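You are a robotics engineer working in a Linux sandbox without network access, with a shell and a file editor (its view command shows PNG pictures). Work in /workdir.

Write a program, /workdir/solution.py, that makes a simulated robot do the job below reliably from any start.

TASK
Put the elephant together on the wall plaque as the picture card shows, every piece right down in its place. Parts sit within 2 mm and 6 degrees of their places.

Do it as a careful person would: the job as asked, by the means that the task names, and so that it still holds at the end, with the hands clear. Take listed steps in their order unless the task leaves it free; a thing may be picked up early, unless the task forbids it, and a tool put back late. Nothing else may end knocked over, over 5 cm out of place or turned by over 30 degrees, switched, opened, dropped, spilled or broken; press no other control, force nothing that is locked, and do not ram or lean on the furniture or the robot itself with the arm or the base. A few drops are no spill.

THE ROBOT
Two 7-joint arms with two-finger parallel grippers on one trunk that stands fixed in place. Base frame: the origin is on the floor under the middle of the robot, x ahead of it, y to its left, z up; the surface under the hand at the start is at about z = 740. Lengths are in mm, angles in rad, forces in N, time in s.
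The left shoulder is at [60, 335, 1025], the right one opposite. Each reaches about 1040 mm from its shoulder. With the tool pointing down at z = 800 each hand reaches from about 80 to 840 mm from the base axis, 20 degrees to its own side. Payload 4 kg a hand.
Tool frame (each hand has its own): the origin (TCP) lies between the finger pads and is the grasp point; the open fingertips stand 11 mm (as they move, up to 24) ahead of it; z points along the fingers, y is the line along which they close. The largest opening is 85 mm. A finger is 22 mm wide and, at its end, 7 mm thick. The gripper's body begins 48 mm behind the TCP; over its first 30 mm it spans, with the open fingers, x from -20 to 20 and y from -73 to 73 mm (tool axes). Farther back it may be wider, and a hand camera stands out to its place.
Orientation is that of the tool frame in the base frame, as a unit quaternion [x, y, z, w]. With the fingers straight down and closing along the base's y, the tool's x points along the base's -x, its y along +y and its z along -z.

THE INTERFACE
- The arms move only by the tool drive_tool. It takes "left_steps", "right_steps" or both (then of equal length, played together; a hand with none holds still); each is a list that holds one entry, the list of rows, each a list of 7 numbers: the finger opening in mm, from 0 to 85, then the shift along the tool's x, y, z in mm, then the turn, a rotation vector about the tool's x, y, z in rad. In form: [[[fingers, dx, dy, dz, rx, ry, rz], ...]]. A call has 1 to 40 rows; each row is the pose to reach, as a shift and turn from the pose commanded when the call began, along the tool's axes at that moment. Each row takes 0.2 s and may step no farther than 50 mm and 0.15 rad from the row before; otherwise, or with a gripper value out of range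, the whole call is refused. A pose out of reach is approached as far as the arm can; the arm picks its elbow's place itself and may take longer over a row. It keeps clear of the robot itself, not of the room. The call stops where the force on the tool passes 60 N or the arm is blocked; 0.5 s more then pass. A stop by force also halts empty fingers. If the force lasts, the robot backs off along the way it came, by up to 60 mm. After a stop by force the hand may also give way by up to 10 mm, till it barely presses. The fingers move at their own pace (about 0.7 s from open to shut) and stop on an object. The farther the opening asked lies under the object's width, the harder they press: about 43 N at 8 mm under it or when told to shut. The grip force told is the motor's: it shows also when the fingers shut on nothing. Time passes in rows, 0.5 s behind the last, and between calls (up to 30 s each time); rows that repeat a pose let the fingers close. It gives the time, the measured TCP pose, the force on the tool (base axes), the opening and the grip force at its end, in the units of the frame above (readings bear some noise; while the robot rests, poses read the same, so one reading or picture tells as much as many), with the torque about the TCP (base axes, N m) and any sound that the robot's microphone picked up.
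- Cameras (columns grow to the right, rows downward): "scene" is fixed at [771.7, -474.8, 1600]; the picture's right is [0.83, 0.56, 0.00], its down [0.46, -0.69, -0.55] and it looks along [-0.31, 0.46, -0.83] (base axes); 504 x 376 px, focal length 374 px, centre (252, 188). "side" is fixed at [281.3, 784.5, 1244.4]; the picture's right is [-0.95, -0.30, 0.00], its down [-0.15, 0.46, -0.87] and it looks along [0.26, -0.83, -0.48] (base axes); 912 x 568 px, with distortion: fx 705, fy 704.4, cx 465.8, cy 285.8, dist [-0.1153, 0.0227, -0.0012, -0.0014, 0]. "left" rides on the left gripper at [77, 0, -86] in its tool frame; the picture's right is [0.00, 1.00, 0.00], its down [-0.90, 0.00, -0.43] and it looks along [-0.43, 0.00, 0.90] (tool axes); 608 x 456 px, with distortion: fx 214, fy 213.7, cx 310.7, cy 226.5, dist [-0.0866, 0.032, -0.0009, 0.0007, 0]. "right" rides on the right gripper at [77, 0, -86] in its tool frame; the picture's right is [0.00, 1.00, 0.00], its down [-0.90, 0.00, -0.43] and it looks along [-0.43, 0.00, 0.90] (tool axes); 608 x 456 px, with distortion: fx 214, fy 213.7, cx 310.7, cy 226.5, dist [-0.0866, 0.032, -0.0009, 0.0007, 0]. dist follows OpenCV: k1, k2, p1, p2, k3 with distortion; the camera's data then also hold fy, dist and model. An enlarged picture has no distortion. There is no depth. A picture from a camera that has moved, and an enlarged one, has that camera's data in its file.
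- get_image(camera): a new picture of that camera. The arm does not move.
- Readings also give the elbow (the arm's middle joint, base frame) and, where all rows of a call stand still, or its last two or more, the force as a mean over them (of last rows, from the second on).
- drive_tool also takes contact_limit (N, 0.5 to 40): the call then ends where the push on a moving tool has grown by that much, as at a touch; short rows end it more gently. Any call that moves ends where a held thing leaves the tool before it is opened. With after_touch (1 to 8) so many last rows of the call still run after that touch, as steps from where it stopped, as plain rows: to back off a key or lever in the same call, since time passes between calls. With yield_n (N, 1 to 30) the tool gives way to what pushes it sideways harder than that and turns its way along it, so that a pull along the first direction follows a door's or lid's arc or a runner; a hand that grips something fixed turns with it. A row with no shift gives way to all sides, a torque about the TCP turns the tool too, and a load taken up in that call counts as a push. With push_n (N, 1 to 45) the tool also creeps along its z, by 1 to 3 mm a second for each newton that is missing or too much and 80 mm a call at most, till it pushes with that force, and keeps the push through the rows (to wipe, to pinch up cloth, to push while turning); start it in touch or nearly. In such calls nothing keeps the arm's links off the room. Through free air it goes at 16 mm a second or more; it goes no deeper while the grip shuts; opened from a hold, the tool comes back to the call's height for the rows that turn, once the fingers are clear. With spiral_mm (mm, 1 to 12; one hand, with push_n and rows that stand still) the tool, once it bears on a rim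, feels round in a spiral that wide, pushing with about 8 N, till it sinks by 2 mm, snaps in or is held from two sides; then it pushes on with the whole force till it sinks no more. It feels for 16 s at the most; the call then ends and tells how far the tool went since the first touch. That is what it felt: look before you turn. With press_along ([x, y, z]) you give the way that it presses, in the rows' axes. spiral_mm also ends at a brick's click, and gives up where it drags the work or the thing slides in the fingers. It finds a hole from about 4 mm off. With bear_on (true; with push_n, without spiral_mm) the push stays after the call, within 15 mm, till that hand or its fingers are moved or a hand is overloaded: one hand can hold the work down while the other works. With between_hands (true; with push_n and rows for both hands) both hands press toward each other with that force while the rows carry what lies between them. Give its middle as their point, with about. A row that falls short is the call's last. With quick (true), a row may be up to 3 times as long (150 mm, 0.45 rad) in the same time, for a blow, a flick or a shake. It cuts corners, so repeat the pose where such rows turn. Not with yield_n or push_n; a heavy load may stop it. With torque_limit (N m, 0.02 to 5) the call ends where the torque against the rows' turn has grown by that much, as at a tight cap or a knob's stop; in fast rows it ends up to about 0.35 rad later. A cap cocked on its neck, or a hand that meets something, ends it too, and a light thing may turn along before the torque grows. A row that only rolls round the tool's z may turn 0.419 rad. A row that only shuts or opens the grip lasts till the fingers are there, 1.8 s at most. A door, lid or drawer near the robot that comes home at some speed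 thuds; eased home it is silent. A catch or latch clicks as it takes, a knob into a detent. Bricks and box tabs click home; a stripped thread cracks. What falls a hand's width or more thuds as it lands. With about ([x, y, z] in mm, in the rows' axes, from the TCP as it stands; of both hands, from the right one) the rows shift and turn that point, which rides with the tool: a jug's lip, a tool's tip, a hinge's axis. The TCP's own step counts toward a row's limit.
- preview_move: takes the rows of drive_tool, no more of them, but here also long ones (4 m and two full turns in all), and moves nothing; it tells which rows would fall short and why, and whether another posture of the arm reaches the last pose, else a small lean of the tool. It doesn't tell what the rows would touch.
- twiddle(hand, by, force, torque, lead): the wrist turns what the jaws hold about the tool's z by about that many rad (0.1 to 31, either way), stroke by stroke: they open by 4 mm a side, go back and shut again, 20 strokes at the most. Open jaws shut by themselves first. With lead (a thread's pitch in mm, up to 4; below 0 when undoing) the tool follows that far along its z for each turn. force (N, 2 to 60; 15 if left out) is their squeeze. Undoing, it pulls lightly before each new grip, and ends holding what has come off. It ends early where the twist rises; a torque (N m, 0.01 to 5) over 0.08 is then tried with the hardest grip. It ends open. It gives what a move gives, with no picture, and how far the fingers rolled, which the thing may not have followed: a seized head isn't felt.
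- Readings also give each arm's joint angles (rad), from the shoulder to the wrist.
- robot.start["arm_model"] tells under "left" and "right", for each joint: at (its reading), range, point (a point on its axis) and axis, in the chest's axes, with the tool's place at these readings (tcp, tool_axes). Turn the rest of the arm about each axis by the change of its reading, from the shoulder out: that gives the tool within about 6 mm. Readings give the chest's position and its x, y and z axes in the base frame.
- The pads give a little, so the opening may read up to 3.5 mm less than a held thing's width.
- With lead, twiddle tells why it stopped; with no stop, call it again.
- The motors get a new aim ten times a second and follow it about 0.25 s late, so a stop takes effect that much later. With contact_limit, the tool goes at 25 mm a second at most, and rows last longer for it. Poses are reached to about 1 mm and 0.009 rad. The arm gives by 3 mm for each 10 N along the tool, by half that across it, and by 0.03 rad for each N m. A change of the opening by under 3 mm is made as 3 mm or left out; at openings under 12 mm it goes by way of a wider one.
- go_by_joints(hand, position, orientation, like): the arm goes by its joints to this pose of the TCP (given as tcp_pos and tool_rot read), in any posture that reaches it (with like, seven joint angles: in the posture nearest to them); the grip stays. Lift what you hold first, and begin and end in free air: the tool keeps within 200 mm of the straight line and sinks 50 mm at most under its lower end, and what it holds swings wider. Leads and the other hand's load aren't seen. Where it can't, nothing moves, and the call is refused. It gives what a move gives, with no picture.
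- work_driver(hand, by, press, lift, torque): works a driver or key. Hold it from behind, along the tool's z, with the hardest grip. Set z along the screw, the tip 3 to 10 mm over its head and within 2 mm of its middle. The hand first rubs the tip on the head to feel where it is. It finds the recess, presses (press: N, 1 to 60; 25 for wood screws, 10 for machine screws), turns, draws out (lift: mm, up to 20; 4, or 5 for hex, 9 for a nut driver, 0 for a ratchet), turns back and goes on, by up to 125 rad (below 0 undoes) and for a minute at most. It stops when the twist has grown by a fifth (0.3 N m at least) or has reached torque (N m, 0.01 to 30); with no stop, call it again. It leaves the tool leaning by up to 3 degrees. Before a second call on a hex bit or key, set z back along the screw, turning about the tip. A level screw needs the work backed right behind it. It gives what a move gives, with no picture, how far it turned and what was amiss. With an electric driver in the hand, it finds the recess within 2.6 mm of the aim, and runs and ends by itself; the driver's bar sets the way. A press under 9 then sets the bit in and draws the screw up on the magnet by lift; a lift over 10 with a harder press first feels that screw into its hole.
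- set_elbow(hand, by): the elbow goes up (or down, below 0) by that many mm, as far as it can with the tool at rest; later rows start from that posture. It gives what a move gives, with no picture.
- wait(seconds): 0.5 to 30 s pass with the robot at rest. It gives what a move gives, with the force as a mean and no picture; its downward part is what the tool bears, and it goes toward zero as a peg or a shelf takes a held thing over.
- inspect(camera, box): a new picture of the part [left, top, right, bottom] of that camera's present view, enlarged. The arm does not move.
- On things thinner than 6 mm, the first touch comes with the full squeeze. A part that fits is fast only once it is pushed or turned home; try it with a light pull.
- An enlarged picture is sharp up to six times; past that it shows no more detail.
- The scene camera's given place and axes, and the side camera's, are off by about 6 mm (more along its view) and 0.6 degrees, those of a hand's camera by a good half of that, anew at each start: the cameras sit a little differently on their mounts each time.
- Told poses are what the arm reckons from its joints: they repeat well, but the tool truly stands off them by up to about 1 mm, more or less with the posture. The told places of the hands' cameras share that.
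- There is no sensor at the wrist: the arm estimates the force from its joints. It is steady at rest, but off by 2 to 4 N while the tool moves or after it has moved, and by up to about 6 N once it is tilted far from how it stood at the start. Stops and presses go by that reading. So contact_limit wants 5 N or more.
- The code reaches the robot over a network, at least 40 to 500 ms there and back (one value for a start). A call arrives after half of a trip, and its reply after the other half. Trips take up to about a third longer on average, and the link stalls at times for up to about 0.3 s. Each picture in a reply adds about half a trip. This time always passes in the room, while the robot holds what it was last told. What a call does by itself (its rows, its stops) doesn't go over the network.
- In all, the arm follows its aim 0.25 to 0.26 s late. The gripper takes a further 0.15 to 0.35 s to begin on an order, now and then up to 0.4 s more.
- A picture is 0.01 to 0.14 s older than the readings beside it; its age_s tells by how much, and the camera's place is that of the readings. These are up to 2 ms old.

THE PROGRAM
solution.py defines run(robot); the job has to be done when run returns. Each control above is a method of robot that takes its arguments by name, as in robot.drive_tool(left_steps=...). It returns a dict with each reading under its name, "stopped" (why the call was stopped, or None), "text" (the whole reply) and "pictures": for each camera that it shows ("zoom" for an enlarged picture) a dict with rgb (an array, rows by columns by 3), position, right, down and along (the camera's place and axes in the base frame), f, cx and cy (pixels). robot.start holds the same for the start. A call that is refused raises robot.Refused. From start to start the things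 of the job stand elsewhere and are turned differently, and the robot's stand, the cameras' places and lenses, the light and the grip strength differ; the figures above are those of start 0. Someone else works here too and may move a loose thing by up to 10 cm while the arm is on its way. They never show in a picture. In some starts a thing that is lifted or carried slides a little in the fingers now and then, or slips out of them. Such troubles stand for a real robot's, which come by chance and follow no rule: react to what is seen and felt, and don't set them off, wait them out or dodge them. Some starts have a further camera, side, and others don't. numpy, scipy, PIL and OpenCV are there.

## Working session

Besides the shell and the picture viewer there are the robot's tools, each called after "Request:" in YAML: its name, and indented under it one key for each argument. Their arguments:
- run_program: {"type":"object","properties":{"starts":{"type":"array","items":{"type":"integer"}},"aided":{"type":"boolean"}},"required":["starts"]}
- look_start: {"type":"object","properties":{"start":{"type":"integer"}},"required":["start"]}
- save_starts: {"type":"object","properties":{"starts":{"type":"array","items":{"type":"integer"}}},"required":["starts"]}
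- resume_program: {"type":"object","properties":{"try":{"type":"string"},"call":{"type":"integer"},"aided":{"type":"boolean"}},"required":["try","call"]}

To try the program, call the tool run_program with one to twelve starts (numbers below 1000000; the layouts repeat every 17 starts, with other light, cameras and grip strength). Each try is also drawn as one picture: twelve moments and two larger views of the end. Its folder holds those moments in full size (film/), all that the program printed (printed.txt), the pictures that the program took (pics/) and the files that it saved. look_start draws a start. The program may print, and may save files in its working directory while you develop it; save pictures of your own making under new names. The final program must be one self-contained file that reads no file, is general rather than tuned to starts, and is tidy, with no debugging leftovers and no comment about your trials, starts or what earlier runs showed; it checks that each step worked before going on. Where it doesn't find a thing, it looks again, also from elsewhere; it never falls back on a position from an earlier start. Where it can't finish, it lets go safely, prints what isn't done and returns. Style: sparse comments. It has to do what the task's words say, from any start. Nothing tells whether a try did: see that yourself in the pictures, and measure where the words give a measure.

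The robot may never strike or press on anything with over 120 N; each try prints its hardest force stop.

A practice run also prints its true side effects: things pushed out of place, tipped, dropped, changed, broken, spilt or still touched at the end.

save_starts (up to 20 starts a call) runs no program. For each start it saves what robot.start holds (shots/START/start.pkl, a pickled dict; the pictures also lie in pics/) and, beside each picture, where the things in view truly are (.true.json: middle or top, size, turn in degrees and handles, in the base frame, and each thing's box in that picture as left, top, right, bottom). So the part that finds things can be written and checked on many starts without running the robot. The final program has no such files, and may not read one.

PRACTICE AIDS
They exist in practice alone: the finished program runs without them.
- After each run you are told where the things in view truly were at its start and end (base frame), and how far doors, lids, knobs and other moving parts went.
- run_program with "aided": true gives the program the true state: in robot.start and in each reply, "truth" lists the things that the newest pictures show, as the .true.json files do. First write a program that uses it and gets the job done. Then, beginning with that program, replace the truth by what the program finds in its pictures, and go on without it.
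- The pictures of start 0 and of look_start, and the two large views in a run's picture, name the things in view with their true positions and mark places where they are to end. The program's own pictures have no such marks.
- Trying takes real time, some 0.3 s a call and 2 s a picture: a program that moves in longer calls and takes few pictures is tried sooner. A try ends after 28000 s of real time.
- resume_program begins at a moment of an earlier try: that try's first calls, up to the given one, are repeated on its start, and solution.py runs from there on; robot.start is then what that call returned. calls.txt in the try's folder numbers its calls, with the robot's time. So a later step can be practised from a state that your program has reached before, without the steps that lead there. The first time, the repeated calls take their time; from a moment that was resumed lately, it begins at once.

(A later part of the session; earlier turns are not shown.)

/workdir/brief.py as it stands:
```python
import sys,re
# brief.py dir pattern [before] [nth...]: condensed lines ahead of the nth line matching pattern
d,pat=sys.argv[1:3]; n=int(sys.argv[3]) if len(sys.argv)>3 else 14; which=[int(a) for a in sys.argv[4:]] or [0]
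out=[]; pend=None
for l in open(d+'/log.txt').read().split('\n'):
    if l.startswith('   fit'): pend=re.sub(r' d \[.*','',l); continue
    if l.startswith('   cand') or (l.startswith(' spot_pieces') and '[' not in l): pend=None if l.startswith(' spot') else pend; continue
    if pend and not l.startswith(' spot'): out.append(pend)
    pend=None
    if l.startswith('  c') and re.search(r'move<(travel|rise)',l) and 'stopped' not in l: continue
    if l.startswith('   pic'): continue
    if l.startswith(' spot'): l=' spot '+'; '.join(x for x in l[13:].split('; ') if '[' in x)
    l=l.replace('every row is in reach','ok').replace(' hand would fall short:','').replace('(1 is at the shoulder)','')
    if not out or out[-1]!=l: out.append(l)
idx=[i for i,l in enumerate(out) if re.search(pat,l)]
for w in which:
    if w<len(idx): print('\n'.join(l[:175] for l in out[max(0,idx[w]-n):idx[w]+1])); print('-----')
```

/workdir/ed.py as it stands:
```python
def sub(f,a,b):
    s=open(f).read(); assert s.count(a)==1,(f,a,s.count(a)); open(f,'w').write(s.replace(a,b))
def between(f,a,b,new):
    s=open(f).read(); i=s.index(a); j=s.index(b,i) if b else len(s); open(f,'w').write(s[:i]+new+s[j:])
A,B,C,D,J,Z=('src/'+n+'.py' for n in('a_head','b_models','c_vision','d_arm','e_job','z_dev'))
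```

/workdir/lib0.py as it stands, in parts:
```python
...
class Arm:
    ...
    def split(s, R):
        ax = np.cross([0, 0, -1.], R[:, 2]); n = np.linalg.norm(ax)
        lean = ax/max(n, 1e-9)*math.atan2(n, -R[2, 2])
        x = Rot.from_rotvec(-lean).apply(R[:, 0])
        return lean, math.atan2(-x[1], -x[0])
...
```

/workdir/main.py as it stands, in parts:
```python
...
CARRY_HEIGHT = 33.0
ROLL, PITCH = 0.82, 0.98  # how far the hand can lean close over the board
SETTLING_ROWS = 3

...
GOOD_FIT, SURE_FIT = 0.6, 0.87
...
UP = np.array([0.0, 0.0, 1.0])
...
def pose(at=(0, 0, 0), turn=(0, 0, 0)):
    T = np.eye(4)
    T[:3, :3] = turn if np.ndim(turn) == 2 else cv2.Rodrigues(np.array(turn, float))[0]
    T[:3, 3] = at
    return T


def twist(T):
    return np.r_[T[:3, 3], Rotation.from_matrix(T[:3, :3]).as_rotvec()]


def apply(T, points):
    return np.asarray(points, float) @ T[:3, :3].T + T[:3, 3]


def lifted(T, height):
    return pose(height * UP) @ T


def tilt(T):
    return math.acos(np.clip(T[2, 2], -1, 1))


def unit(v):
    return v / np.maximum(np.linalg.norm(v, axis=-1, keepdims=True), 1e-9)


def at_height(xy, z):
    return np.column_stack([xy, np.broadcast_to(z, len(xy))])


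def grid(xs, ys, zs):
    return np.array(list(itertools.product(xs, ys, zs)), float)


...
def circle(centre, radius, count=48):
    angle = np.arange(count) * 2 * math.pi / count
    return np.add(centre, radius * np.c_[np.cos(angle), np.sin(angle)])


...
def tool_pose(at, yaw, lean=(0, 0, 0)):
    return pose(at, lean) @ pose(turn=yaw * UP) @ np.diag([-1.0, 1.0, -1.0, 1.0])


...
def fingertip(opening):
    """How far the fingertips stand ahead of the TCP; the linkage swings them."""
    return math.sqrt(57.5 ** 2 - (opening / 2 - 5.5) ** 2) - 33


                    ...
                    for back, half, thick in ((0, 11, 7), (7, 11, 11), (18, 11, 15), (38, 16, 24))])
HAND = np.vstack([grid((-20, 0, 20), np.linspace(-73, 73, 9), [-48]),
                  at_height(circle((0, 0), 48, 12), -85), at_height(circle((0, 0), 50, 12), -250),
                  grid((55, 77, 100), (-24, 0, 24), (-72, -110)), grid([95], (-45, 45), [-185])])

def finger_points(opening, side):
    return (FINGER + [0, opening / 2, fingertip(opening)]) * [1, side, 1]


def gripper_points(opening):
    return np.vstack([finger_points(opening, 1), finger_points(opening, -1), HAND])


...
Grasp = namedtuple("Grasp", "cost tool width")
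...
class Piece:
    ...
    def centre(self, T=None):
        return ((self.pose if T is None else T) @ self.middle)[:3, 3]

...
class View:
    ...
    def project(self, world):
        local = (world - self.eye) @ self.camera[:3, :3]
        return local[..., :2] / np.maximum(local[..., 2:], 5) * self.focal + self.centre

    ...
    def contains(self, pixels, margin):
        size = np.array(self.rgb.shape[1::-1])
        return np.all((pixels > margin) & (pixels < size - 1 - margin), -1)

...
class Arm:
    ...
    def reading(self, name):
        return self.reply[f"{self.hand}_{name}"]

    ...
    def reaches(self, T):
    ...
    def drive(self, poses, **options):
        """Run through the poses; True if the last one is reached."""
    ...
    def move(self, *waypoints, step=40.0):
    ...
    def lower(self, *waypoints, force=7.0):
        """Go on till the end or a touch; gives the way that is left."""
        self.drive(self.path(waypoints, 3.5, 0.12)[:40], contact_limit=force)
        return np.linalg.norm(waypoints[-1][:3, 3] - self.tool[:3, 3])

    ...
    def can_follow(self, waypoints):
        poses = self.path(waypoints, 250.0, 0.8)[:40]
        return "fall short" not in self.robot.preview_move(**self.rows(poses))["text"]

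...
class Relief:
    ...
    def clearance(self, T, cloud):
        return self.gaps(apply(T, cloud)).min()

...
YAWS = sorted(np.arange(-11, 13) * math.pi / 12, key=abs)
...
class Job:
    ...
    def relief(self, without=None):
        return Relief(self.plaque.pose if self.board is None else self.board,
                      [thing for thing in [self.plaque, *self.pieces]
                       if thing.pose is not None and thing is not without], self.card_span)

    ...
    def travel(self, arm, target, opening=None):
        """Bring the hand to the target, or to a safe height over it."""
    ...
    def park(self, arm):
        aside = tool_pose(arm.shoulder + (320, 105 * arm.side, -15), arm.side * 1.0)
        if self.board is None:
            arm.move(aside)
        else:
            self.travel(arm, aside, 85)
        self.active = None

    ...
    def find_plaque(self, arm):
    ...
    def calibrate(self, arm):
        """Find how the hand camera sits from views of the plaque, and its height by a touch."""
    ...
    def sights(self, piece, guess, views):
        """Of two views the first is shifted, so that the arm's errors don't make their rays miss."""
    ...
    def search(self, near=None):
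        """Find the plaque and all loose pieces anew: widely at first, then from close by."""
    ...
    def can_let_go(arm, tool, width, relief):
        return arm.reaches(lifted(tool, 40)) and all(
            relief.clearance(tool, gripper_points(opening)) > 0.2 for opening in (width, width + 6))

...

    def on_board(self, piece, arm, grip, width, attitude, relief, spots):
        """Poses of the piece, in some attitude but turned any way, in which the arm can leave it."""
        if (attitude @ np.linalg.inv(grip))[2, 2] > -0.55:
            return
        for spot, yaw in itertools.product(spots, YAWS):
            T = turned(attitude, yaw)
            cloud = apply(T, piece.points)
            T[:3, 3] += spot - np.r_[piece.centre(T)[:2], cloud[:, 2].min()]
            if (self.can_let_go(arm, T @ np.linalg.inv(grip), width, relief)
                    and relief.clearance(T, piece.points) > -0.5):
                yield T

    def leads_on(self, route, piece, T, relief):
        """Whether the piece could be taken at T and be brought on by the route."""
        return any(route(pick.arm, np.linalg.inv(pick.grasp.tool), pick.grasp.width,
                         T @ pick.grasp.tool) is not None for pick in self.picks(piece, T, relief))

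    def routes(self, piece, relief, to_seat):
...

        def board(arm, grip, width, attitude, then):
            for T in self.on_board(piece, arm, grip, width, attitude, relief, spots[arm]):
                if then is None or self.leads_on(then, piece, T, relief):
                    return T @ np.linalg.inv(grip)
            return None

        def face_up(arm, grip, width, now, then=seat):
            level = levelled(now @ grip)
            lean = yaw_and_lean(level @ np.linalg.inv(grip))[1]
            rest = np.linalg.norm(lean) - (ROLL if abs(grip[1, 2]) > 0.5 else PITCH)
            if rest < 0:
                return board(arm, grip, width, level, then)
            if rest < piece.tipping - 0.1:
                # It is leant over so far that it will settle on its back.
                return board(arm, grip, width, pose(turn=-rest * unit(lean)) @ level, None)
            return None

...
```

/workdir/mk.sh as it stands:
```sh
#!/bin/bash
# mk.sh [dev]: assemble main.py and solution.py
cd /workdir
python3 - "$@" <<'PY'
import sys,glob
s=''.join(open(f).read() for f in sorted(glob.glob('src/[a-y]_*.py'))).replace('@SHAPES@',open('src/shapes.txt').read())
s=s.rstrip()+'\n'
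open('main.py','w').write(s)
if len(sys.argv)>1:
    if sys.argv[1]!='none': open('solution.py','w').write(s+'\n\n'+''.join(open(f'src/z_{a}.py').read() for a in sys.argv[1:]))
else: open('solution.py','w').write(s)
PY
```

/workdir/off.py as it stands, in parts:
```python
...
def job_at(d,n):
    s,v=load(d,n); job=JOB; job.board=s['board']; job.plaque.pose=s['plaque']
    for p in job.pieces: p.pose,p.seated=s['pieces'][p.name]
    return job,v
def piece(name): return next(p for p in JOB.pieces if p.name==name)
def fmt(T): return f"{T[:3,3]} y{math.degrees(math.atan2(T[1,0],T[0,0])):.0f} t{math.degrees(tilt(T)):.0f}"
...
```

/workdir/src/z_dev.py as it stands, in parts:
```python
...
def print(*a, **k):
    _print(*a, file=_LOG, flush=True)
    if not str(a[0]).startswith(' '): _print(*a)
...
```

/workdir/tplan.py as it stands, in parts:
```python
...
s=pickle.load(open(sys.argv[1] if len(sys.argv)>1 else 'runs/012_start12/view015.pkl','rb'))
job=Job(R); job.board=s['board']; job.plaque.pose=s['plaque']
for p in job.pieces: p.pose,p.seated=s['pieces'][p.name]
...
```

```bash
cd /workdir; b(){ python3 brief.py "$@" | grep -v -E "^ spot (body|head|trunk|front|hind|ear|saddle|mirror)|preview ok|track_plaque" ; }; b runs/016_start3 "^tail:" 16 0 1 2 | cut -c1-180
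```

```text
 plan tail left cost 3.5 gcost 2 w 17.0 open 39 pitch 90 target [570. 225. 783.] cpu 0.1
 spot tail: [578.  214.3 755.9] yaw -126.4 tilt 90.0 cpu 7.9
 plan tail left cost 3.5 gcost 2 w 17.0 open 39 pitch 90 target [570. 225. 783.] cpu 0.1
   preview left row 7, 8, 9 (row 7: joint 7 at its end ; short by 0.0 mm and 1.257 rad; another posture of the arm reaches the last pose)
 plan tail left cost 3.5 gcost 2 w 17.0 open 39 pitch 90 target [570. 225. 783.] cpu 0.1
   preview left row 5, 6, 7, 8 (row 5: joint 7 at its end ; short by 5.0 mm and 1.117 rad; another posture of the arm reaches the last pose)
 plan tail left cost 13.4 gcost 12 w 65.3 open 85 pitch 90 target [573. 226. 767.] cpu 5.5
   fit709 resting_pose tail pics [36, 37] share 0.99 -> [578.5 214.9 755.9] yaw -126.4 tilt 90.0
  c118 t289.4 left move<take n4  at [568.9 221.1 789.3] miss [ 0.5 -0.3  0. ] [-0.1  0.   0.2] w2.7 j567 [-0.2  0.8  0.6] o85/85.0 F[-1.2, 1.3, 0.7]
  c119 t291.4 left lower<take n7 [7.0] at [568.5 222.  767. ] miss [-0.1  0.2 -0.3] [-0.1  0.  -0.3] w2.7 j567 [-0.2  0.7  0.6] o85/85.0 F[-2.0, 1.8, 0.7]
  c120 t293.6 left set_fingers<take n5  at [570.5 222.8 771.7] miss [1.9 1.  4.5] [ 0.8  0.4 -0. ] w2.7 j567 [-0.2  0.7  0.6] o56/61.6 F[-1.2, 3.8, 7.7]
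  c121 t294.6 left move<rise n6  at [568.9 221.8 797.8] miss [ -1.6  -1.  -18.6] [-0.6 -0.3  0.1] w2.7 j567 [-0.2  0.8  0.6] o56/55.0 F[-2.2, 0.8, -0.2] stopped in row 3 (left
tail: it slipped out of the fingers; looking again
-----
  c118 t289.4 left move<take n4  at [568.9 221.1 789.3] miss [ 0.5 -0.3  0. ] [-0.1  0.   0.2] w2.7 j567 [-0.2  0.8  0.6] o85/85.0 F[-1.2, 1.3, 0.7]
  c119 t291.4 left lower<take n7 [7.0] at [568.5 222.  767. ] miss [-0.1  0.2 -0.3] [-0.1  0.  -0.3] w2.7 j567 [-0.2  0.7  0.6] o85/85.0 F[-2.0, 1.8, 0.7]
  c120 t293.6 left set_fingers<take n5  at [570.5 222.8 771.7] miss [1.9 1.  4.5] [ 0.8  0.4 -0. ] w2.7 j567 [-0.2  0.7  0.6] o56/61.6 F[-1.2, 3.8, 7.7]
  c121 t294.6 left move<rise n6  at [568.9 221.8 797.8] miss [ -1.6  -1.  -18.6] [-0.6 -0.3  0.1] w2.7 j567 [-0.2  0.8  0.6] o56/55.0 F[-2.2, 0.8, -0.2] stopped in row 3 (left
tail: it slipped out of the fingers; looking again
  c122 t296.1 left set_fingers<free_hand n3  at [569.2 221.6 797.9] miss [ 0.3 -0.2  0.1] [-0.1  0.   0.1] w2.7 j567 [-0.2  0.8  0.6] o63/63.6 F[-2.0, 0.9, -0.1]
 spot tail: [580.1 217.2 755.9] yaw -127.2 tilt 90.0 cpu 7.2
 plan tail none cpu 0.0
 spot tail: [580.1 217.2 756.2] yaw -127.3 tilt 90.0 cpu 7.5
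 plan tail none cpu 0.0
tail: there is no way to take it; looking again
-----
 spot tail: [580.1 217.  756.2] yaw -127.3 tilt 90.0 cpu 13.6
 plan tail left cost 3.5 gcost 2 w 17.0 open 39 pitch 90 target [570. 225. 783.] cpu 0.1
 spot tail: [580.1 216.9 755.9] yaw -127.2 tilt 90.0 cpu 7.4
 plan tail left cost 3.5 gcost 2 w 17.0 open 39 pitch 90 target [570. 225. 783.] cpu 0.1
   preview left row 7, 8, 9 (row 7: joint 7 at its end ; short by 0.0 mm and 1.257 rad; another posture of the arm reaches the last pose)
 plan tail left cost 3.5 gcost 2 w 17.0 open 39 pitch 90 target [570. 225. 783.] cpu 0.1
   preview left row 5, 6, 7, 8 (row 5: joint 7 at its end ; short by 5.0 mm and 1.152 rad; another posture of the arm reaches the last pose)
 plan tail left cost 14.4 gcost 13 w 65.3 open 85 pitch 90 target [573. 226. 769.] cpu 5.2
   fit1684 resting_pose tail pics [64, 65] share 0.99 -> [580.4 217.4 755.9] yaw -127.2 tilt 90.0
  c192 t531.2 left move<take n4  at [570.4 224.5 790.2] miss [ 0.   0.5 -0.3] [-0.   0.1  0. ] w2.7 j567 [-0.3  0.8  0.6] o85/85.0 F[0.5, -0.8, 0.5]
  c193 t533.2 left lower<take n7 [7.0] at [570.2 224.6 768.7] miss [-0.5  0.2  0.2] [-0.   0.1  0. ] w2.7 j567 [-0.3  0.7  0.7] o85/85.0 F[0.2, 2.6, 1.4]
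  c194 t535.1 left set_fingers<take n5  at [571.3 224.5 772.1] miss [0.8 0.1 3.5] [ 0.3  0.2 -0.1] w2.7 j567 [-0.3  0.7  0.6] o56/61.6 F[-1.0, 3.1, 7.1]
  c195 t536.2 left move<rise n6  at [571.  224.6 802.1] miss [ -0.3   0.1 -14.7] [-0.1 -0.1  0. ] w2.7 j567 [-0.2  0.8  0.6] o56/58.1 F[1.1, 2.2, -0.6] stopped in row 3 (left 
tail: the arm was stopped on its way; looking again
-----
```

```bash
cd /workdir && b(){ python3 brief.py "$@" | grep -v -E "^ spot (body|head|trunk|front|hind|ear|saddle|mirror)|preview ok|track_plaque" ; }; b runs/016_start5 "^tail:" 26 0 | cut -c1-180;  b runs/016_start11 "^tail:" 16 0 1 2 | cut -c1-180
```

```text
DROPPED tail [653. 219. 801.]
  c53 t115.2 left move<assemble n13  at [655.2 245.7 893.7] miss [ 0.2 -0.3  0. ] [-0.1 -0.1 -0.1] w3.0 j567 [-0.   1.2  0.2] o39/38.4 F[0.7, 0.1, 0.6]
 plan hind leg right cost 1.6 gcost 0 w 24.5 open 47 pitch 0 target [ 577. -158.  780.] cpu 0.1
   fit109 resting_pose hind leg pics [16] share 1.00 -> [ 614.8 -145.   748.4] yaw 50.1 tilt 0.0
 plan hind leg right cost 1.6 gcost 0 w 24.5 open 47 pitch 0 target [ 576. -158.  780.] cpu 0.0
   fit114 resting_pose hind leg pics [16, 17] share 0.84 -> [ 614.9 -144.6  748.4] yaw 50.0 tilt 0.0
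  c61 t131.6 right move<take n4  at [ 621.7 -147.   803. ] miss [ 0.1 -0.1  0.4] [-0.  -0.2  0.1] w3.8 j567 [-0.   1.  -0.6] o47/46.3 F[-1.7, -1.1, 0.9]
  c62 t133.7 right lower<take n7 [7.0] at [ 621.7 -147.3  780.6] miss [ 0.1 -0.4  0. ] [-0.  -0.2  0.1] w3.8 j567 [-0.   0.9 -0.6] o47/46.3 F[-1.5, 0.6, 0.8]
  c63 t136.0 right set_fingers<take n5  at [ 621.8 -147.3  781.1] miss [ 0.2 -0.3  0.5] [-0.  -0.2  0.1] w3.8 j567 [-0.   0.9 -0.6] o16/24.4 F[-1.6, 0.5, 0.8]
   fit115 see_grip hind leg pics [18] share 0.99 -> [ 614.4 -144.8  793.2] yaw 50.0 tilt 0.5
  c68 t144.1 right set_fingers<assemble n3  at [ 614.5 -145.3  846.6] miss [ 0.  -0.3  0.1] [-0.   0.2 -0.1] w3.9 j567 [-0.7  1.2 -0.4] o50/50.0 F[-2.4, -1.1, 1.7]
  c69 t145.6 right move<assemble n4  at [ 616.6 -171.4  860.5] miss [-0.2  0.4 -0. ] [-0.  0.  0.] w3.9 j567 [-0.7  1.2 -0.4] o50/50.0 F[-3.0, -0.5, 0.5]
DROPPED hind leg [ 614. -145.  802.]
  c70 t148.9 right move<assemble n13  at [ 616.8 -171.5  900.5] miss [ 0.2 -0.1  0. ] [ 0.3 -0.2 -0.1] w4.4 j567 [-0.1  1.2 -1.2] o50/50.0 F[-0.5, -0.4, -0.2]
GO 70
  c71 t150.6 right set_fingers<free_hand n3  at [ 616.7 -171.5  900.5] miss [ 0.  -0.1  0. ] [ 0.2 -0.1 -0.1] w4.4 j567 [-0.1  1.2 -1.2] o58/58.0 F[-0.5, -0.4, -0.2]
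 spot tail: [644.1 187.6 756.9] yaw 3.4 tilt 90.0 cpu 14.3
 plan tail none cpu 0.0
 spot tail: [644.4 187.8 756.8] yaw 3.4 tilt 90.0 cpu 7.0
 plan tail none cpu 0.0
tail: there is no way to take it; looking again
-----
  c61 t145.4 right lower<take n7 [7.0] at [ 622.3 -147.4  779.8] miss [ 0.4 -0.4  0.1] [ 0.   0.1 -0.1] w3.8 j567 [-0.   0.9 -0.6] o47/47.2 F[0.6, -0.3, 1.8]
  c62 t147.9 right set_fingers<take n5  at [ 622.2 -147.5  779.8] miss [ 0.2 -0.4  0.1] [ 0.   0.1 -0. ] w3.8 j567 [-0.   0.9 -0.6] o16/24.4 F[0.6, -0.3, 2.1]
   fit119 see_grip hind leg pics [18] share 0.99 -> [ 615.2 -145.1  792.7] yaw 49.7 tilt 0.5
  c67 t156.2 right set_fingers<assemble n3  at [544.9  11.4 837.6] miss [-0.2  0.4  0.2] [-0.2 -0.   0.2] w4.5 j567 [ 0.4  0.6 -1.8] o50/49.1 F[-0.7, -1.0, -0.1]
  c68 t157.9 right move<assemble n4  at [522.2  21.5 853.7] miss [ 0.1 -0.2 -0.4] [-0. -0.  0.] w4.6 j567 [ 0.4  0.6 -1.8] o50/49.1 F[-1.5, -1.8, -1.8]
DROPPED hind leg [545.  11. 759.]
  c69 t161.2 right move<assemble n12  at [522.4  21.6 893.7] miss [0.2 0.1 0. ] [-0.1  0.1 -0.4] w4.1 j567 [-0.1  1.2 -0.9] o50/49.1 F[-1.3, 0.1, -0.1]
GO 69
  c70 t163.1 right set_fingers<free_hand n3  at [522.4  21.6 893.8] miss [0.1 0.1 0.1] [-0.1  0.1 -0.3] w4.1 j567 [-0.1  1.2 -0.9] o57/57.3 F[-1.5, 0.1, 0.1]
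 plan tail left cost 3.2 gcost 1.5 w 13.6 open 36 pitch 0 target [594. -51. 789.] cpu 0.0
   fit286 resting_pose tail pics [24] share 0.30 -> [718.5 236.9 751.9] yaw 32.2 tilt 29.4
tail: it is not where it was; looking again
-----
   fit286 resting_pose tail pics [24] share 0.30 -> [718.5 236.9 751.9] yaw 32.2 tilt 29.4
tail: it is not where it was; looking again
 spot tail: [710.8 250.  764.6] yaw 79.3 tilt 180.0 cpu 13.3
 plan tail left cost 12.0 gcost 9 w 65.5 open 85 pitch 140 target [546. 240. 768.] cpu 0.0
 spot tail: [710.9 250.  764.4] yaw 79.4 tilt 180.0 cpu 7.8
 plan tail left cost 12.0 gcost 9 w 65.5 open 85 pitch 140 target [546. 240. 768.] cpu 0.0
   fit748 resting_pose tail pics [36, 37] share 0.99 -> [710.7 249.9 764.8] yaw 79.3 tilt 180.0
  c118 t326.9 left move<take n4  at [705.  240.  793.5] miss [0.2 0.1 0.1] [ 0.  -0.   0.2] w1.5 j567 [0.5 0.9 1.3] o85/85.3 F[0.6, -2.5, 0.0]
  c119 t329.1 left lower<take n7 [7.0] at [705.  239.6 770.6] miss [ 0.2 -0.3 -0.8] [-0.1  0.   0.3] w1.5 j567 [0.5 0.8 1.3] o85/85.3 F[0.0, -0.2, 0.6]
  c120 t331.6 left set_fingers<take n5  at [705.3 239.8 771.5] miss [0.4 0.  0.3] [-0.  -0.  -0.1] w1.5 j567 [0.5 0.8 1.3] o56/65.7 F[0.6, -0.9, -1.1]
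   fit749 see_grip tail pics [38] share 1.00 -> [711.6 249.7 816.4] yaw 79.0 tilt 179.8
tail: there is no place to set it down; looking again
-----
   fit748 resting_pose tail pics [36, 37] share 0.99 -> [710.7 249.9 764.8] yaw 79.3 tilt 180.0
  c118 t326.9 left move<take n4  at [705.  240.  793.5] miss [0.2 0.1 0.1] [ 0.  -0.   0.2] w1.5 j567 [0.5 0.9 1.3] o85/85.3 F[0.6, -2.5, 0.0]
  c119 t329.1 left lower<take n7 [7.0] at [705.  239.6 770.6] miss [ 0.2 -0.3 -0.8] [-0.1  0.   0.3] w1.5 j567 [0.5 0.8 1.3] o85/85.3 F[0.0, -0.2, 0.6]
  c120 t331.6 left set_fingers<take n5  at [705.3 239.8 771.5] miss [0.4 0.  0.3] [-0.  -0.  -0.1] w1.5 j567 [0.5 0.8 1.3] o56/65.7 F[0.6, -0.9, -1.1]
   fit749 see_grip tail pics [38] share 1.00 -> [711.6 249.7 816.4] yaw 79.0 tilt 179.8
tail: there is no place to set it down; looking again
  c123 t338.9 left lower<free_hand n38 [7.0] at [706.  239.8 771.6] miss [ 0.1  0.  78.5] [-0. -0. -0.] w1.5 j567 [0.5 0.8 1.3] o56/65.7 F[1.0, -2.2, 1.5] stopped in row 18 (l
  c124 t340.8 left set_fingers<free_hand n3  at [706.  239.8 771.6] miss [0. 0. 0.] [-0.1  0.   0.1] w1.5 j567 [0.5 0.8 1.3] o74/74.1 F[1.3, -2.0, 0.4]
 plan tail left cost 3.2 gcost 1.5 w 13.6 open 36 pitch 0 target [594. -50. 789.] cpu 0.0
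   fit1007 resting_pose tail pics [47] share 0.39 -> [718.  246.3 748.7] yaw 42.7 tilt 0.0
tail: it is not where it was; looking again
-----
```

```bash
cd /workdir && cat > t15.py <<'EOF'
exec(open('off.py').read())
for d,pat in (('runs/016_start5',0),('runs/016_start3',0)):
    L=open(d+'/log.txt').read().split('\n'); i=[k for k,l in enumerate(L) if l.startswith('tail: there is no way')][0]
    n=[int(l.split()[0][3:]) for l in L[:i] if l.startswith('   pic')][-1]
    job,v=job_at(d,n); p=piece('tail'); rel=job.relief(p); print(d,n,fmt(p.pose),p.pose[:3,2])
    print([(q.name,q.pose[:3,3].round()) for q in job.pieces if q.pose is not None])
    for g in p.grasps:
        tool=p.pose@g.tool
        if tool[2,2]<-0.8 and g.width<30 and abs(tool[2,1])<.45:
            print(f"w{g.width:.1f} cost{g.cost} z{tool[2,2]:.2f} y{tool[2,1]:.2f} reach",[bool(a.reaches(lifted(tool,45))) for a in job.arms],'clear',[float(round(rel.clearance(tool,gripper_points(o)),1)) for o in (g.width-1,g.width+4,g.width+8)])
    cv2.imwrite(f'v/{d[-1]}.png',v.rgb[...,::-1])
cv2.imwrite('v/ov.png',np.hstack([cv2.resize(cv2.imread(f'v/{k}.png'),(608,456)) for k in '53']))
EOF
python3 t15.py; cat src/z_exp.py | head -20
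```

```text
runs/016_start5 27 [644.1 187.6 756.9] y3 t90 [ 0.1 -1.   0. ]
[('tail', array([644., 188., 757.])), ('trunk', array([ 501., -283.,  746.])), ('head', array([ 498., -138.,  746.])), ('body', array([515., 319., 744.])), ('front leg', array([609., 335., 748.])), ('hind leg', array([ 573., -100.,  763.])), ('ear', array([743., 291., 747.])), ('saddle cloth', array([ 669., -236.,  740.])), ('mirror boss', array([ 765., -209.,  746.]))]
w17.0 cost2 z-0.84 y0.00 reach [False, False] clear [-11.2, -11.1, -10.9]
w17.0 cost2 z-0.84 y-0.00 reach [False, False] clear [-11.2, -11.1, -10.9]
w17.0 cost2 z-0.95 y0.00 reach [True, False] clear [-11.0, -10.8, -10.6]
w17.0 cost2 z-0.95 y-0.00 reach [True, False] clear [-11.0, -10.8, -10.6]
w17.0 cost2 z-1.00 y0.00 reach [True, False] clear [-2.2, -2.0, -1.8]
w17.0 cost2 z-1.00 y-0.00 reach [True, False] clear [-2.2, -2.0, -1.8]
w17.0 cost2 z-0.98 y0.00 reach [True, False] clear [-5.6, -5.4, -5.2]
w17.0 cost2 z-0.98 y-0.00 reach [True, False] clear [-5.6, -5.4, -5.2]
w17.0 cost2 z-0.89 y0.00 reach [True, True] clear [-10.1, -9.9, -9.7]
w17.0 cost2 z-0.89 y-0.00 reach [True, True] clear [-10.1, -9.9, -9.7]
runs/016_start3 52 [580.1 217.2 755.9] y-127 t90 [-0.8  0.6 -0. ]
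[('tail', array([580., 217., 756.])), ('trunk', array([579., 235., 736.])), ('head', array([ 519., -172.,  745.])), ('body', array([503., 282., 748.])), ('front leg', array([610., 335., 748.])), ('hind leg', array([ 595., -140.,  765.])), ('ear', array([728., 306., 746.])), ('saddle cloth', array([ 635., -235.,  748.])), ('mirror boss', array([ 753., -192.,  746.]))]
w17.0 cost2 z-0.84 y-0.00 reach [True, False] clear [-12.1, -11.9, -11.7]
w17.0 cost2 z-0.84 y0.00 reach [True, True] clear [-12.1, -11.9, -11.7]
w17.0 cost2 z-0.95 y-0.00 reach [True, False] clear [-11.8, -11.7, -11.5]
w17.0 cost2 z-0.95 y0.00 reach [True, True] clear [-11.8, -11.7, -11.5]
w17.0 cost2 z-1.00 y-0.00 reach [True, False] clear [-3.0, -2.8, -2.6]
w17.0 cost2 z-1.00 y0.00 reach [True, False] clear [-3.0, -2.8, -2.6]
w17.0 cost2 z-0.98 y-0.00 reach [True, False] clear [-6.5, -6.3, -6.1]
w17.0 cost2 z-0.98 y0.00 reach [True, False] clear [-6.5, -6.3, -6.1]
w17.0 cost2 z-0.89 y-0.00 reach [True, False] clear [-11.0, -10.8, -10.6]
w17.0 cost2 z-0.89 y0.00 reach [True, False] clear [-11.0, -10.8, -10.6]
np.set_printoptions(suppress=True, precision=2, linewidth=200)
def run(robot):
    for hand, at, yaw in (('left', (594, -51, 830), 0.3), ('right', (620, 140, 830), -3.4)):
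        a = Arm(robot, hand); o = Arm(robot, 'right' if hand == 'left' else 'left')
        if hand == 'left': o.move(tool_pose((400, -380, 1000), -1))
        a.move(tool_pose(at, yaw))
        a.reply = robot.wait(seconds=1)
        T0 = a.tool; cmd = np.zeros(3)
        def step(d, hold=2, n=1, **k):
            nonlocal cmd
            v = T0[:3,:3].T @ np.array(d, float)
            rows = [[85, *map(float, v*(i+1)/n), 0, 0, 0] for i in range(n)]
            rows += [rows[-1]]*hold
            a.reply = robot.drive_tool(**{hand+'_steps': [rows]}, **k); cmd = cmd + d
            e = a.tool[:3,3]-T0[:3,3]-cmd
            r = np.degrees(twist(a.tool@np.linalg.inv(T0))[3:])
            s = ''
            if k.pop('w', True):
                for _ in range(2):
                    a.reply = robot.wait(seconds=0.5); s += f" {a.tool[:3,3]-T0[:3,3]-cmd}"[ WARN:0@0.960] global loadsave.cpp:1063 imwrite_ Unsupported depth image for selected encoder is fallbacked to CV_8U.
```

View /workdir/v/ov.png

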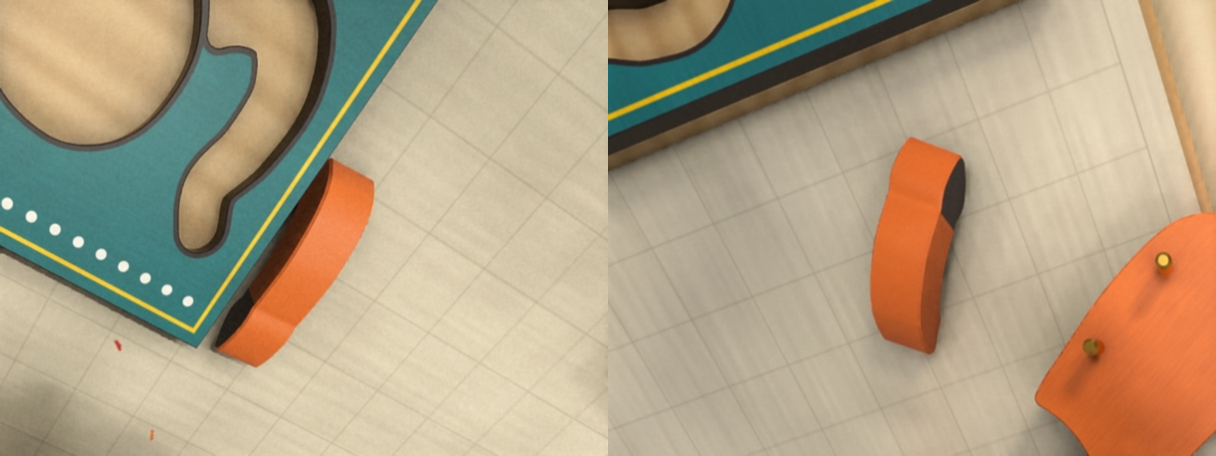

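```bash
cd /workdir && grep -n -E "spot_pieces.*trunk: \[ ?579" -B60 runs/016_start3/log.txt | grep -E "trunk" | cut -c1-200 | tail -8; python3 - <<'EOF'
import re,glob,numpy as np
# shares of accepted single-view sightings
for d in sorted(glob.glob('/workdir/runs/01[456]_*')):
    L=open(d+'/log.txt').read().split('\n'); fits=[]; out=[]
    for l in L:
        m=re.match(r'   fit\d+ resting_pose (.*?) pics \[(\d+)\] share (\S+) -> (\[.*?\])',l)
        if m: fits.append(m.groups())
        if l.startswith(' spot_pieces'):
            for name,at in re.findall(r'([a-z][a-z ]+): (\[.*?\])',l[13:]):
                s=[f[2] for f in fits if f[0]==name and f[3]==at]
                if s and float(s[-1])<0.85: out.append(f"{name[:5]}{s[-1]}@{at.split()[-1][:3]}")
            fits=[]
    print(d[-12:],*out)
EOF
```

```text
/014_start14 head0.82@745 mirro0.80@744 head0.77@745 mirro0.82@744 tail0.74@746 front0.80@745 mirro0.84@744 tail0.81@] head0.80@747 mirro0.76@748 mirro0.84@744
/014_start15 head0.76@747
s/014_start8 head0.82@] head0.79@746
s/014_start9 head0.81@746 head0.76@748 tail0.84@744 head0.76@748 head0.77@748 front0.75@747 head0.81@746 head0.84@] head0.81@746
/015_start13 body0.72@746 mirro0.83@754
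/015_start14 head0.80@745 mirro0.83@745 head0.83@747 head0.82@746 head0.80@746 mirro0.79@762 body0.81@746
s/015_start3 body0.81@747 mirro0.84@746 head0.83@746 ear0.79@749 ear0.81@745 mirro0.71@746 ear0.72@745
s/015_start8 head0.80@746 mirro0.77@748
/016_start11 head0.83@] tail0.70@745 saddl0.72@744 mirro0.77@745 head0.80@747 tail0.74@748 head0.80@747 tail0.70@749 front0.84@746 head0.78@747 saddl0.72@743 mirro0.78@745 head0.77@747 saddl0.81@737 mirro0.81@746 head0.74@747 head0.78@747
/016_start18 head0.81@746 body0.84@748 head0.79@747 mirro0.74@744
s/016_start3 head0.81@744 body0.84@747 body0.82@747 head0.80@745 mirro0.84@745 head0.82@] mirro0.75@746 head0.82@744 saddl0.70@743 head0.76@747 mirro0.75@746 head0.81@745 head0.79@745 saddl0.79@745 head0.77@758 body0.83@747 body0.82@755 saddl0.77@748
s/016_start5 head0.83@745 mirro0.75@746 head0.81@745 mirro0.74@746 trunk0.76@742 head0.75@746 head0.84@748 ear0.71@] mirro0.72@748 mirro0.73@746
s/016_start7 head0.83@746 ear0.84@742 saddl0.80@742 head0.83@747
```

```bash
cd /workdir && grep -n -E "^ spot_pieces.*trunk" runs/016_start3/log.txt | cut -c1-260 | sed -n 1,8p; grep -n -E "fit[0-9]+ resting_pose trunk.*\[ ?579" runs/016_start3/log.txt | cut -c1-160 | head -4
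```

```text
123: spot_pieces trunk: [ 483.6 -269.9  746.7] yaw 19.9 tilt 0.0 cpu 0.6
396: spot_pieces trunk: [ 483.1 -269.8  746.6] yaw 19.9 tilt 0.0 cpu 1.7
727: spot_pieces head: [ 518.6 -172.4  745.4] yaw -163.4 tilt 0.0; trunk: [578.8 235.4 736.4] yaw 137.0 tilt 51.3 cpu 3.0
1225: spot_pieces trunk: [ 483.2 -269.9  746.2] yaw 19.8 tilt 0.0; head: [ 518.9 -170.8  747. ] yaw -164.8 tilt 2.8; mirror boss: [ 756.3 -190.5  746.3] yaw 0.1 tilt 8.9 cpu 2.7
1538: spot_pieces head: [ 518.6 -172.7  744.8] yaw -164.0 tilt 0.0; trunk: [581.6 236.4 738. ] yaw 139.5 tilt 51.7 cpu 2.7
2171: spot_pieces trunk: [ 483.5 -270.   746.7] yaw 19.9 tilt 0.0; head: [ 519.3 -170.4  747.5] yaw -163.1 tilt 0.0; mirror boss: [ 756.5 -190.2  746.9] yaw 0.0 tilt 9.6 cpu 2.1
2573: spot_pieces trunk: [ 483.1 -269.8  746.4] yaw 19.9 tilt 0.0 cpu 1.7
2993: spot_pieces trunk: [ 483.3 -270.   746.8] yaw 20.0 tilt 0.0; saddle cloth: [ 636.9 -235.6  745.7] yaw -56.9 tilt 14.2 cpu 2.1
2528:   fit2914 resting_pose trunk pics [105] share 0.29 -> [579.8 240.9 747.5] yaw 145.3 tilt 6.3 d [ 1.17 -0.24  0.01] [-6.24 -0.91  1.25]
2529:   fit2915 resting_pose trunk pics [105] share 0.30 -> [579.  240.  746.4] yaw 145.3 tilt 13.0 d [ 0.06  1.29 -0.87] [-6.77  0.24  0.01]
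2530:   fit2916 resting_pose trunk pics [105] share 0.28 -> [579.5 240.4 745.5] yaw 145.2 tilt 0.0 d [-0.11 -2.52 -0.72] [-0.   -0.    0.04]
```

```bash
cd /workdir && cat > e18.py <<'EOF'
exec(open('ed.py').read())
between(J,"            shown = views[-1]","    def spot_pieces",'''            shown = views[-1].contains(views[-1].project(apply(T, piece.points)), 0).mean()
            change = twist(np.linalg.inv(guess @ piece.middle) @ T @ piece.middle)
            gaps = sights[0].relief.gaps(apply(T, piece.points))
            if (share > GOOD_FIT + 0.1 and shown > 0.8 and gaps.min() < 10 and gaps.mean() > -7
                    and np.linalg.norm(change[:3]) < 20 and np.linalg.norm(change[3:]) < 0.7):
                yield share + score - 0.04 * tilt(T), piece, T

''')
between(B,"            tips = max(first + 7","\n\ndef elephant",'''            deep = max(first + 7, min(first + 14, depth.max() - 12))
            for tips, cost in ((deep, 2), (first + 4.5, 4)):
                yield Grasp(cost, axes @ pose((tips - fingertip(self.height)) * UP), self.height)
''')
between(D,"        base = np.linalg.inv(self.aim)","    def drive(",'''        steps = np.array([twist(np.linalg.inv(self.aim) @ T) for T in poses])
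        for before, turn in zip(steps[:, 3:], steps[1:, 3:]):
            if np.linalg.norm(turn - before) > math.pi:
                turn -= 2 * math.pi * unit(turn)
        return {f"{self.hand}_steps": [[[float(self.opening), *step] for step in steps.tolist()]]}

''')
EOF
python3 e18.py && cat > src/z_exp.py <<'EOF'
def assemble(self):
    self.park(self.arms[1]); self.active = arm = self.arms[0]
    self.find_plaque(arm); self.board = self.plaque.pose
    self.calibrate(arm); self.search()
    piece = self.pieces[0]; relief = self.relief()
    z = self.board[2, 3]
    spot = apply(self.plaque.pose, (0, -72, 0))
    for opening in (17, 24):
        for roll in (0.0, 0.82, 0.95, 1.05, 1.15):
            T = tool_pose(spot, 0, (0, 0, 0)) @ pose(turn=(roll, 0, 0))
            T[:3, 3] += spot - apply(T, [(0, 0, fingertip(opening))])[0] + (0, -40*np.sign(T[1,2]) * -1 if roll else 0, 0)
            print(' reach', roll, arm.reaches(T), T[:3, 2])
            self.travel(arm, T, opening)
            arm.move(lifted(T, 32))
            arm.lower(lifted(T, -5), force=5.0)
            c = apply(arm.tool, gripper_points(opening)); k = c[:, 2].argmin()
            tip = apply(arm.tool, [(0, 0, fingertip(opening))])[0]
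            print('TOUCH', opening, roll, 'tip', (tip - (0, 0, z)).round(1), 'model lowest', round(c[k, 2] - z, 1), gripper_points(opening)[k], arm.reply['stopped'] is not None, arm.reading('ft_force'), arm.reading('wrist_torque'))
            arm.move(lifted(arm.tool, 50))
Job.assemble = assemble
EOF
./mk.sh dev exp
```

```text
(no output)
```

Request:
run_program:
  starts: [12]
  aided: true

```text
start 12: the program ran to its end; ended at 151 s after 66 calls; force stops 0; side effects: none; picture: runs/017_start12/film.png
truly, at the start (base frame, mm): body piece middle [553.0, 243.0, 762.0], turned 167.0 degrees; head piece middle [542.0, -190.0, 762.0], turned -38.0 degrees; trunk piece middle [604.0, -292.0, 756.0], turned -65.0 degrees; front leg piece middle [653.0, 324.0, 756.0], turned 164.0 degrees; hind leg piece middle [660.0, -212.0, 756.0], turned -124.0 degrees; tail piece middle [676.0, 173.0, 756.0], turned -125.0 degrees; ear piece middle [774.0, 216.0, 753.0], turned 170.0 degrees; saddle cloth piece middle [728.0, -335.0, 753.0], turned -3.0 degrees; mirror boss middle [757.0, -273.0, 757.0], turned -102.0 degrees; wall plaque middle [640.0, -10.0, 754.0], turned -90.0 degrees; cream project board middle [690.0, -10.0, 744.0], turned -90.0 degrees
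truly, at the end (base frame, mm): body piece middle [553.0, 243.0, 762.0], turned 167.0 degrees; head piece middle [542.0, -190.0, 762.0], turned -38.0 degrees; trunk piece middle [604.0, -292.0, 756.0], turned -65.0 degrees; front leg piece middle [653.0, 324.0, 756.0], turned 164.0 degrees; hind leg piece middle [660.0, -212.0, 756.0], turned -124.0 degrees; tail piece middle [676.0, 173.0, 756.0], turned -125.0 degrees; ear piece middle [774.0, 216.0, 753.0], turned 170.0 degrees; saddle cloth piece middle [728.0, -335.0, 753.0], turned -3.0 degrees; mirror boss middle [757.0, -273.0, 757.0], turned -102.0 degrees
TOUCH 17 0.0 tip [567.2 -10.7   0.1] model lowest 0.0 [-11.   -15.5   24.42] True [-1.4, 0.2, 1.6] [-0.08, -0.05, 0.05]
TOUCH 17 0.82 tip [567.8 -50.8  10.6] model lowest -0.7 [-11.    15.5   24.42] True [-0.7, 1.3, 2.3] [-0.07, -0.06, 0.2]
TOUCH 17 0.95 tip [567.9 -51.   12.9] model lowest -4.8 [-20.  73. -48.] True [-1.7, 1.8, 0.8] [-0.3, -0.33, 0.4]
TOUCH 17 1.05 tip [567.6 -50.9  14.7] model lowest -12.7 [ 20.  73. -48.] True [0.0, 0.8, 1.7] [-0.18, -0.07, 0.25]
TOUCH 17 1.15 tip [567.3 -51.   21.5] model lowest -15.1 [ 20.  73. -48.] True [-1.1, 0.3, 0.0] [-0.22, -0.14, 0.27]
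TOUCH 24 0.0 tip [566.7 -10.8  -0.2] model lowest -0.3 [-11.    19.    24.13] True [-0.6, 1.7, 1.3] [-0.11, -0.08, -0.03]
TOUCH 24 0.82 tip [568.2 -50.6  13.1] model lowest -0.7 [11.   19.   24.13] True [-1.1, 2.3, 1.6] [-0.23, -0.17, 0.16]
TOUCH 24 0.95 tip [567.3 -51.6  16.1] model lowest -2.2 [-20.  73. -48.] True [-0.8, 0.3, 0.7] [-0.19, -0.1, 0.29]
TOUCH 24 1.05 tip [568.2 -50.7  17.7] model lowest -9.9 [ 20.  73. -48.] True [-1.4, -0.2, 2.2] [-0.11, -0.29, 0.31]
TOUCH 24 1.15 tip [567.6 -50.7  21.9] model lowest -15.1 [ 20.  73. -48.] True [-0.7, 0.2, -0.4] [-0.27, -0.08, 0.17]
Not in place: tail, trunk, head, body, front leg, hind leg, ear, saddle cloth, mirror boss
calls 66 pics 8 cpu 11.213944108
```

```bash
cd /workdir && cat > e19.py <<'EOF'
exec(open('ed.py').read())
sub(A,"ROLL, PITCH = 0.82, 0.98  # how far the hand can lean close over the board\n","LEAN = 0.98  # how far the hand can lean close over the board\n")
between(A,"HAND = np.vstack(","\n\ndef finger_points",'''HAND = np.vstack([at_height(circle((0, 0), 48, 12), -85), at_height(circle((0, 0), 50, 12), -250),
                  grid((55, 77, 100), (-24, 0, 24), (-72, -110)), grid([95], (-45, 45), [-185])])
''')
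sub(A,"    return np.vstack([finger_points(opening, 1), finger_points(opening, -1), HAND])",
'''    span = 73 - 23 * max(1 - opening / 85, 0) ** 1.5
    knuckles = grid((-20, 0, 20), np.linspace(-span, span, 9), [-48])
    return np.vstack([finger_points(opening, 1), finger_points(opening, -1), knuckles, HAND])''')
between(J,"    def on_board(self","    def leads_on(",'''    def on_board(self, piece, arm, grip, width, attitude, relief, spots):
        """Poses of the piece, in some attitude but turned any way, in which the arm can leave it."""
        tool = attitude @ np.linalg.inv(grip)
        bottom = apply(attitude, piece.points)[:, 2].min()
        low = min(bottom, apply(tool, gripper_points(width + 6))[:, 2].min() - 0.5)
        if tool[2, 2] > -0.55 or low < bottom - 7:
            return
        centred = pose(-np.r_[piece.centre(attitude)[:2], low]) @ attitude
        for spot, yaw in itertools.product(spots, YAWS):
            T = pose(spot, yaw * UP) @ centred
            if (self.can_let_go(arm, T @ np.linalg.inv(grip), width, relief)
                    and relief.clearance(T, piece.points) > -0.5):
                yield T

''')
between(J,"        def board(arm, grip","        def face_up",'''        def board(arm, grip, width, attitude, then):
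            poses = self.on_board(piece, arm, grip, width, attitude, relief, spots[arm])
            tools = (T @ np.linalg.inv(grip) for T in poses
                     if then is None or self.leads_on(then, piece, T, relief))
            return next((tool for tool in itertools.islice(tools, 8)
                         if tool[2, 2] < -0.9 or arm.can_follow([lifted(tool, 40), tool])), None)

''')
sub(J,"- (ROLL if abs(grip[1, 2]) > 0.5 else PITCH)","- LEAN")
EOF
python3 e19.py && ./mk.sh none && sed -i 's/^job=Job(R);/R.preview_move=staticmethod(lambda **k: dict(text="ok")); job=Job(R);/' tplan.py && python3 tplan.py && ./mk.sh dev drop
```

```text
tail side F34 F34 F34 F34 F34 F34 F34 F34 0.0s
tail over P90 P90 P90 P90 P90 P90 P90 P90 0.1s
trunk side F34 F34 F34 F34 F34 F34 F34 F34 0.0s
trunk over P90 P90 P90 none0 P90 P90 P90 none0 0.0s
head side F34 F34 F34 F34 F34 F34 F34 F34 0.0s
head over P90 P90 P90 P90 P90 P90 P90 P90 0.1s
body side F34 F34 F34 F34 F34 F34 F34 F34 0.0s
body over P90 P90 P90 none0 P90 P90 P90 P90 0.0s
front leg side F34 F34 F34 F34 F34 F34 F34 F34 0.0s
front leg over P90 P90 P90 P90 P90 P90 P90 P90 0.0s
hind leg side F34 F34 F34 F34 F34 F34 F34 F34 0.0s
hind leg over P90 P90 P90 P90 P90 P90 P90 P90 0.0s
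ear side F34 F34 F34 F34 F34 F34 F34 F34 0.0s
ear over P90 P90 P90 P90 P90 P90 P90 P90 0.0s
saddle cloth side F34 F34 F34 F34 F34 F34 F34 F34 0.0s
saddle cloth over P90 P90 P90 P90 P90 P90 P90 P90 0.0s
mirror boss side F34 F34 F34 F34 P34 F34 F34 F34 0.1s
mirror boss over P90 P90 P90 P90 P90 P90 P90 P90 0.1s
```

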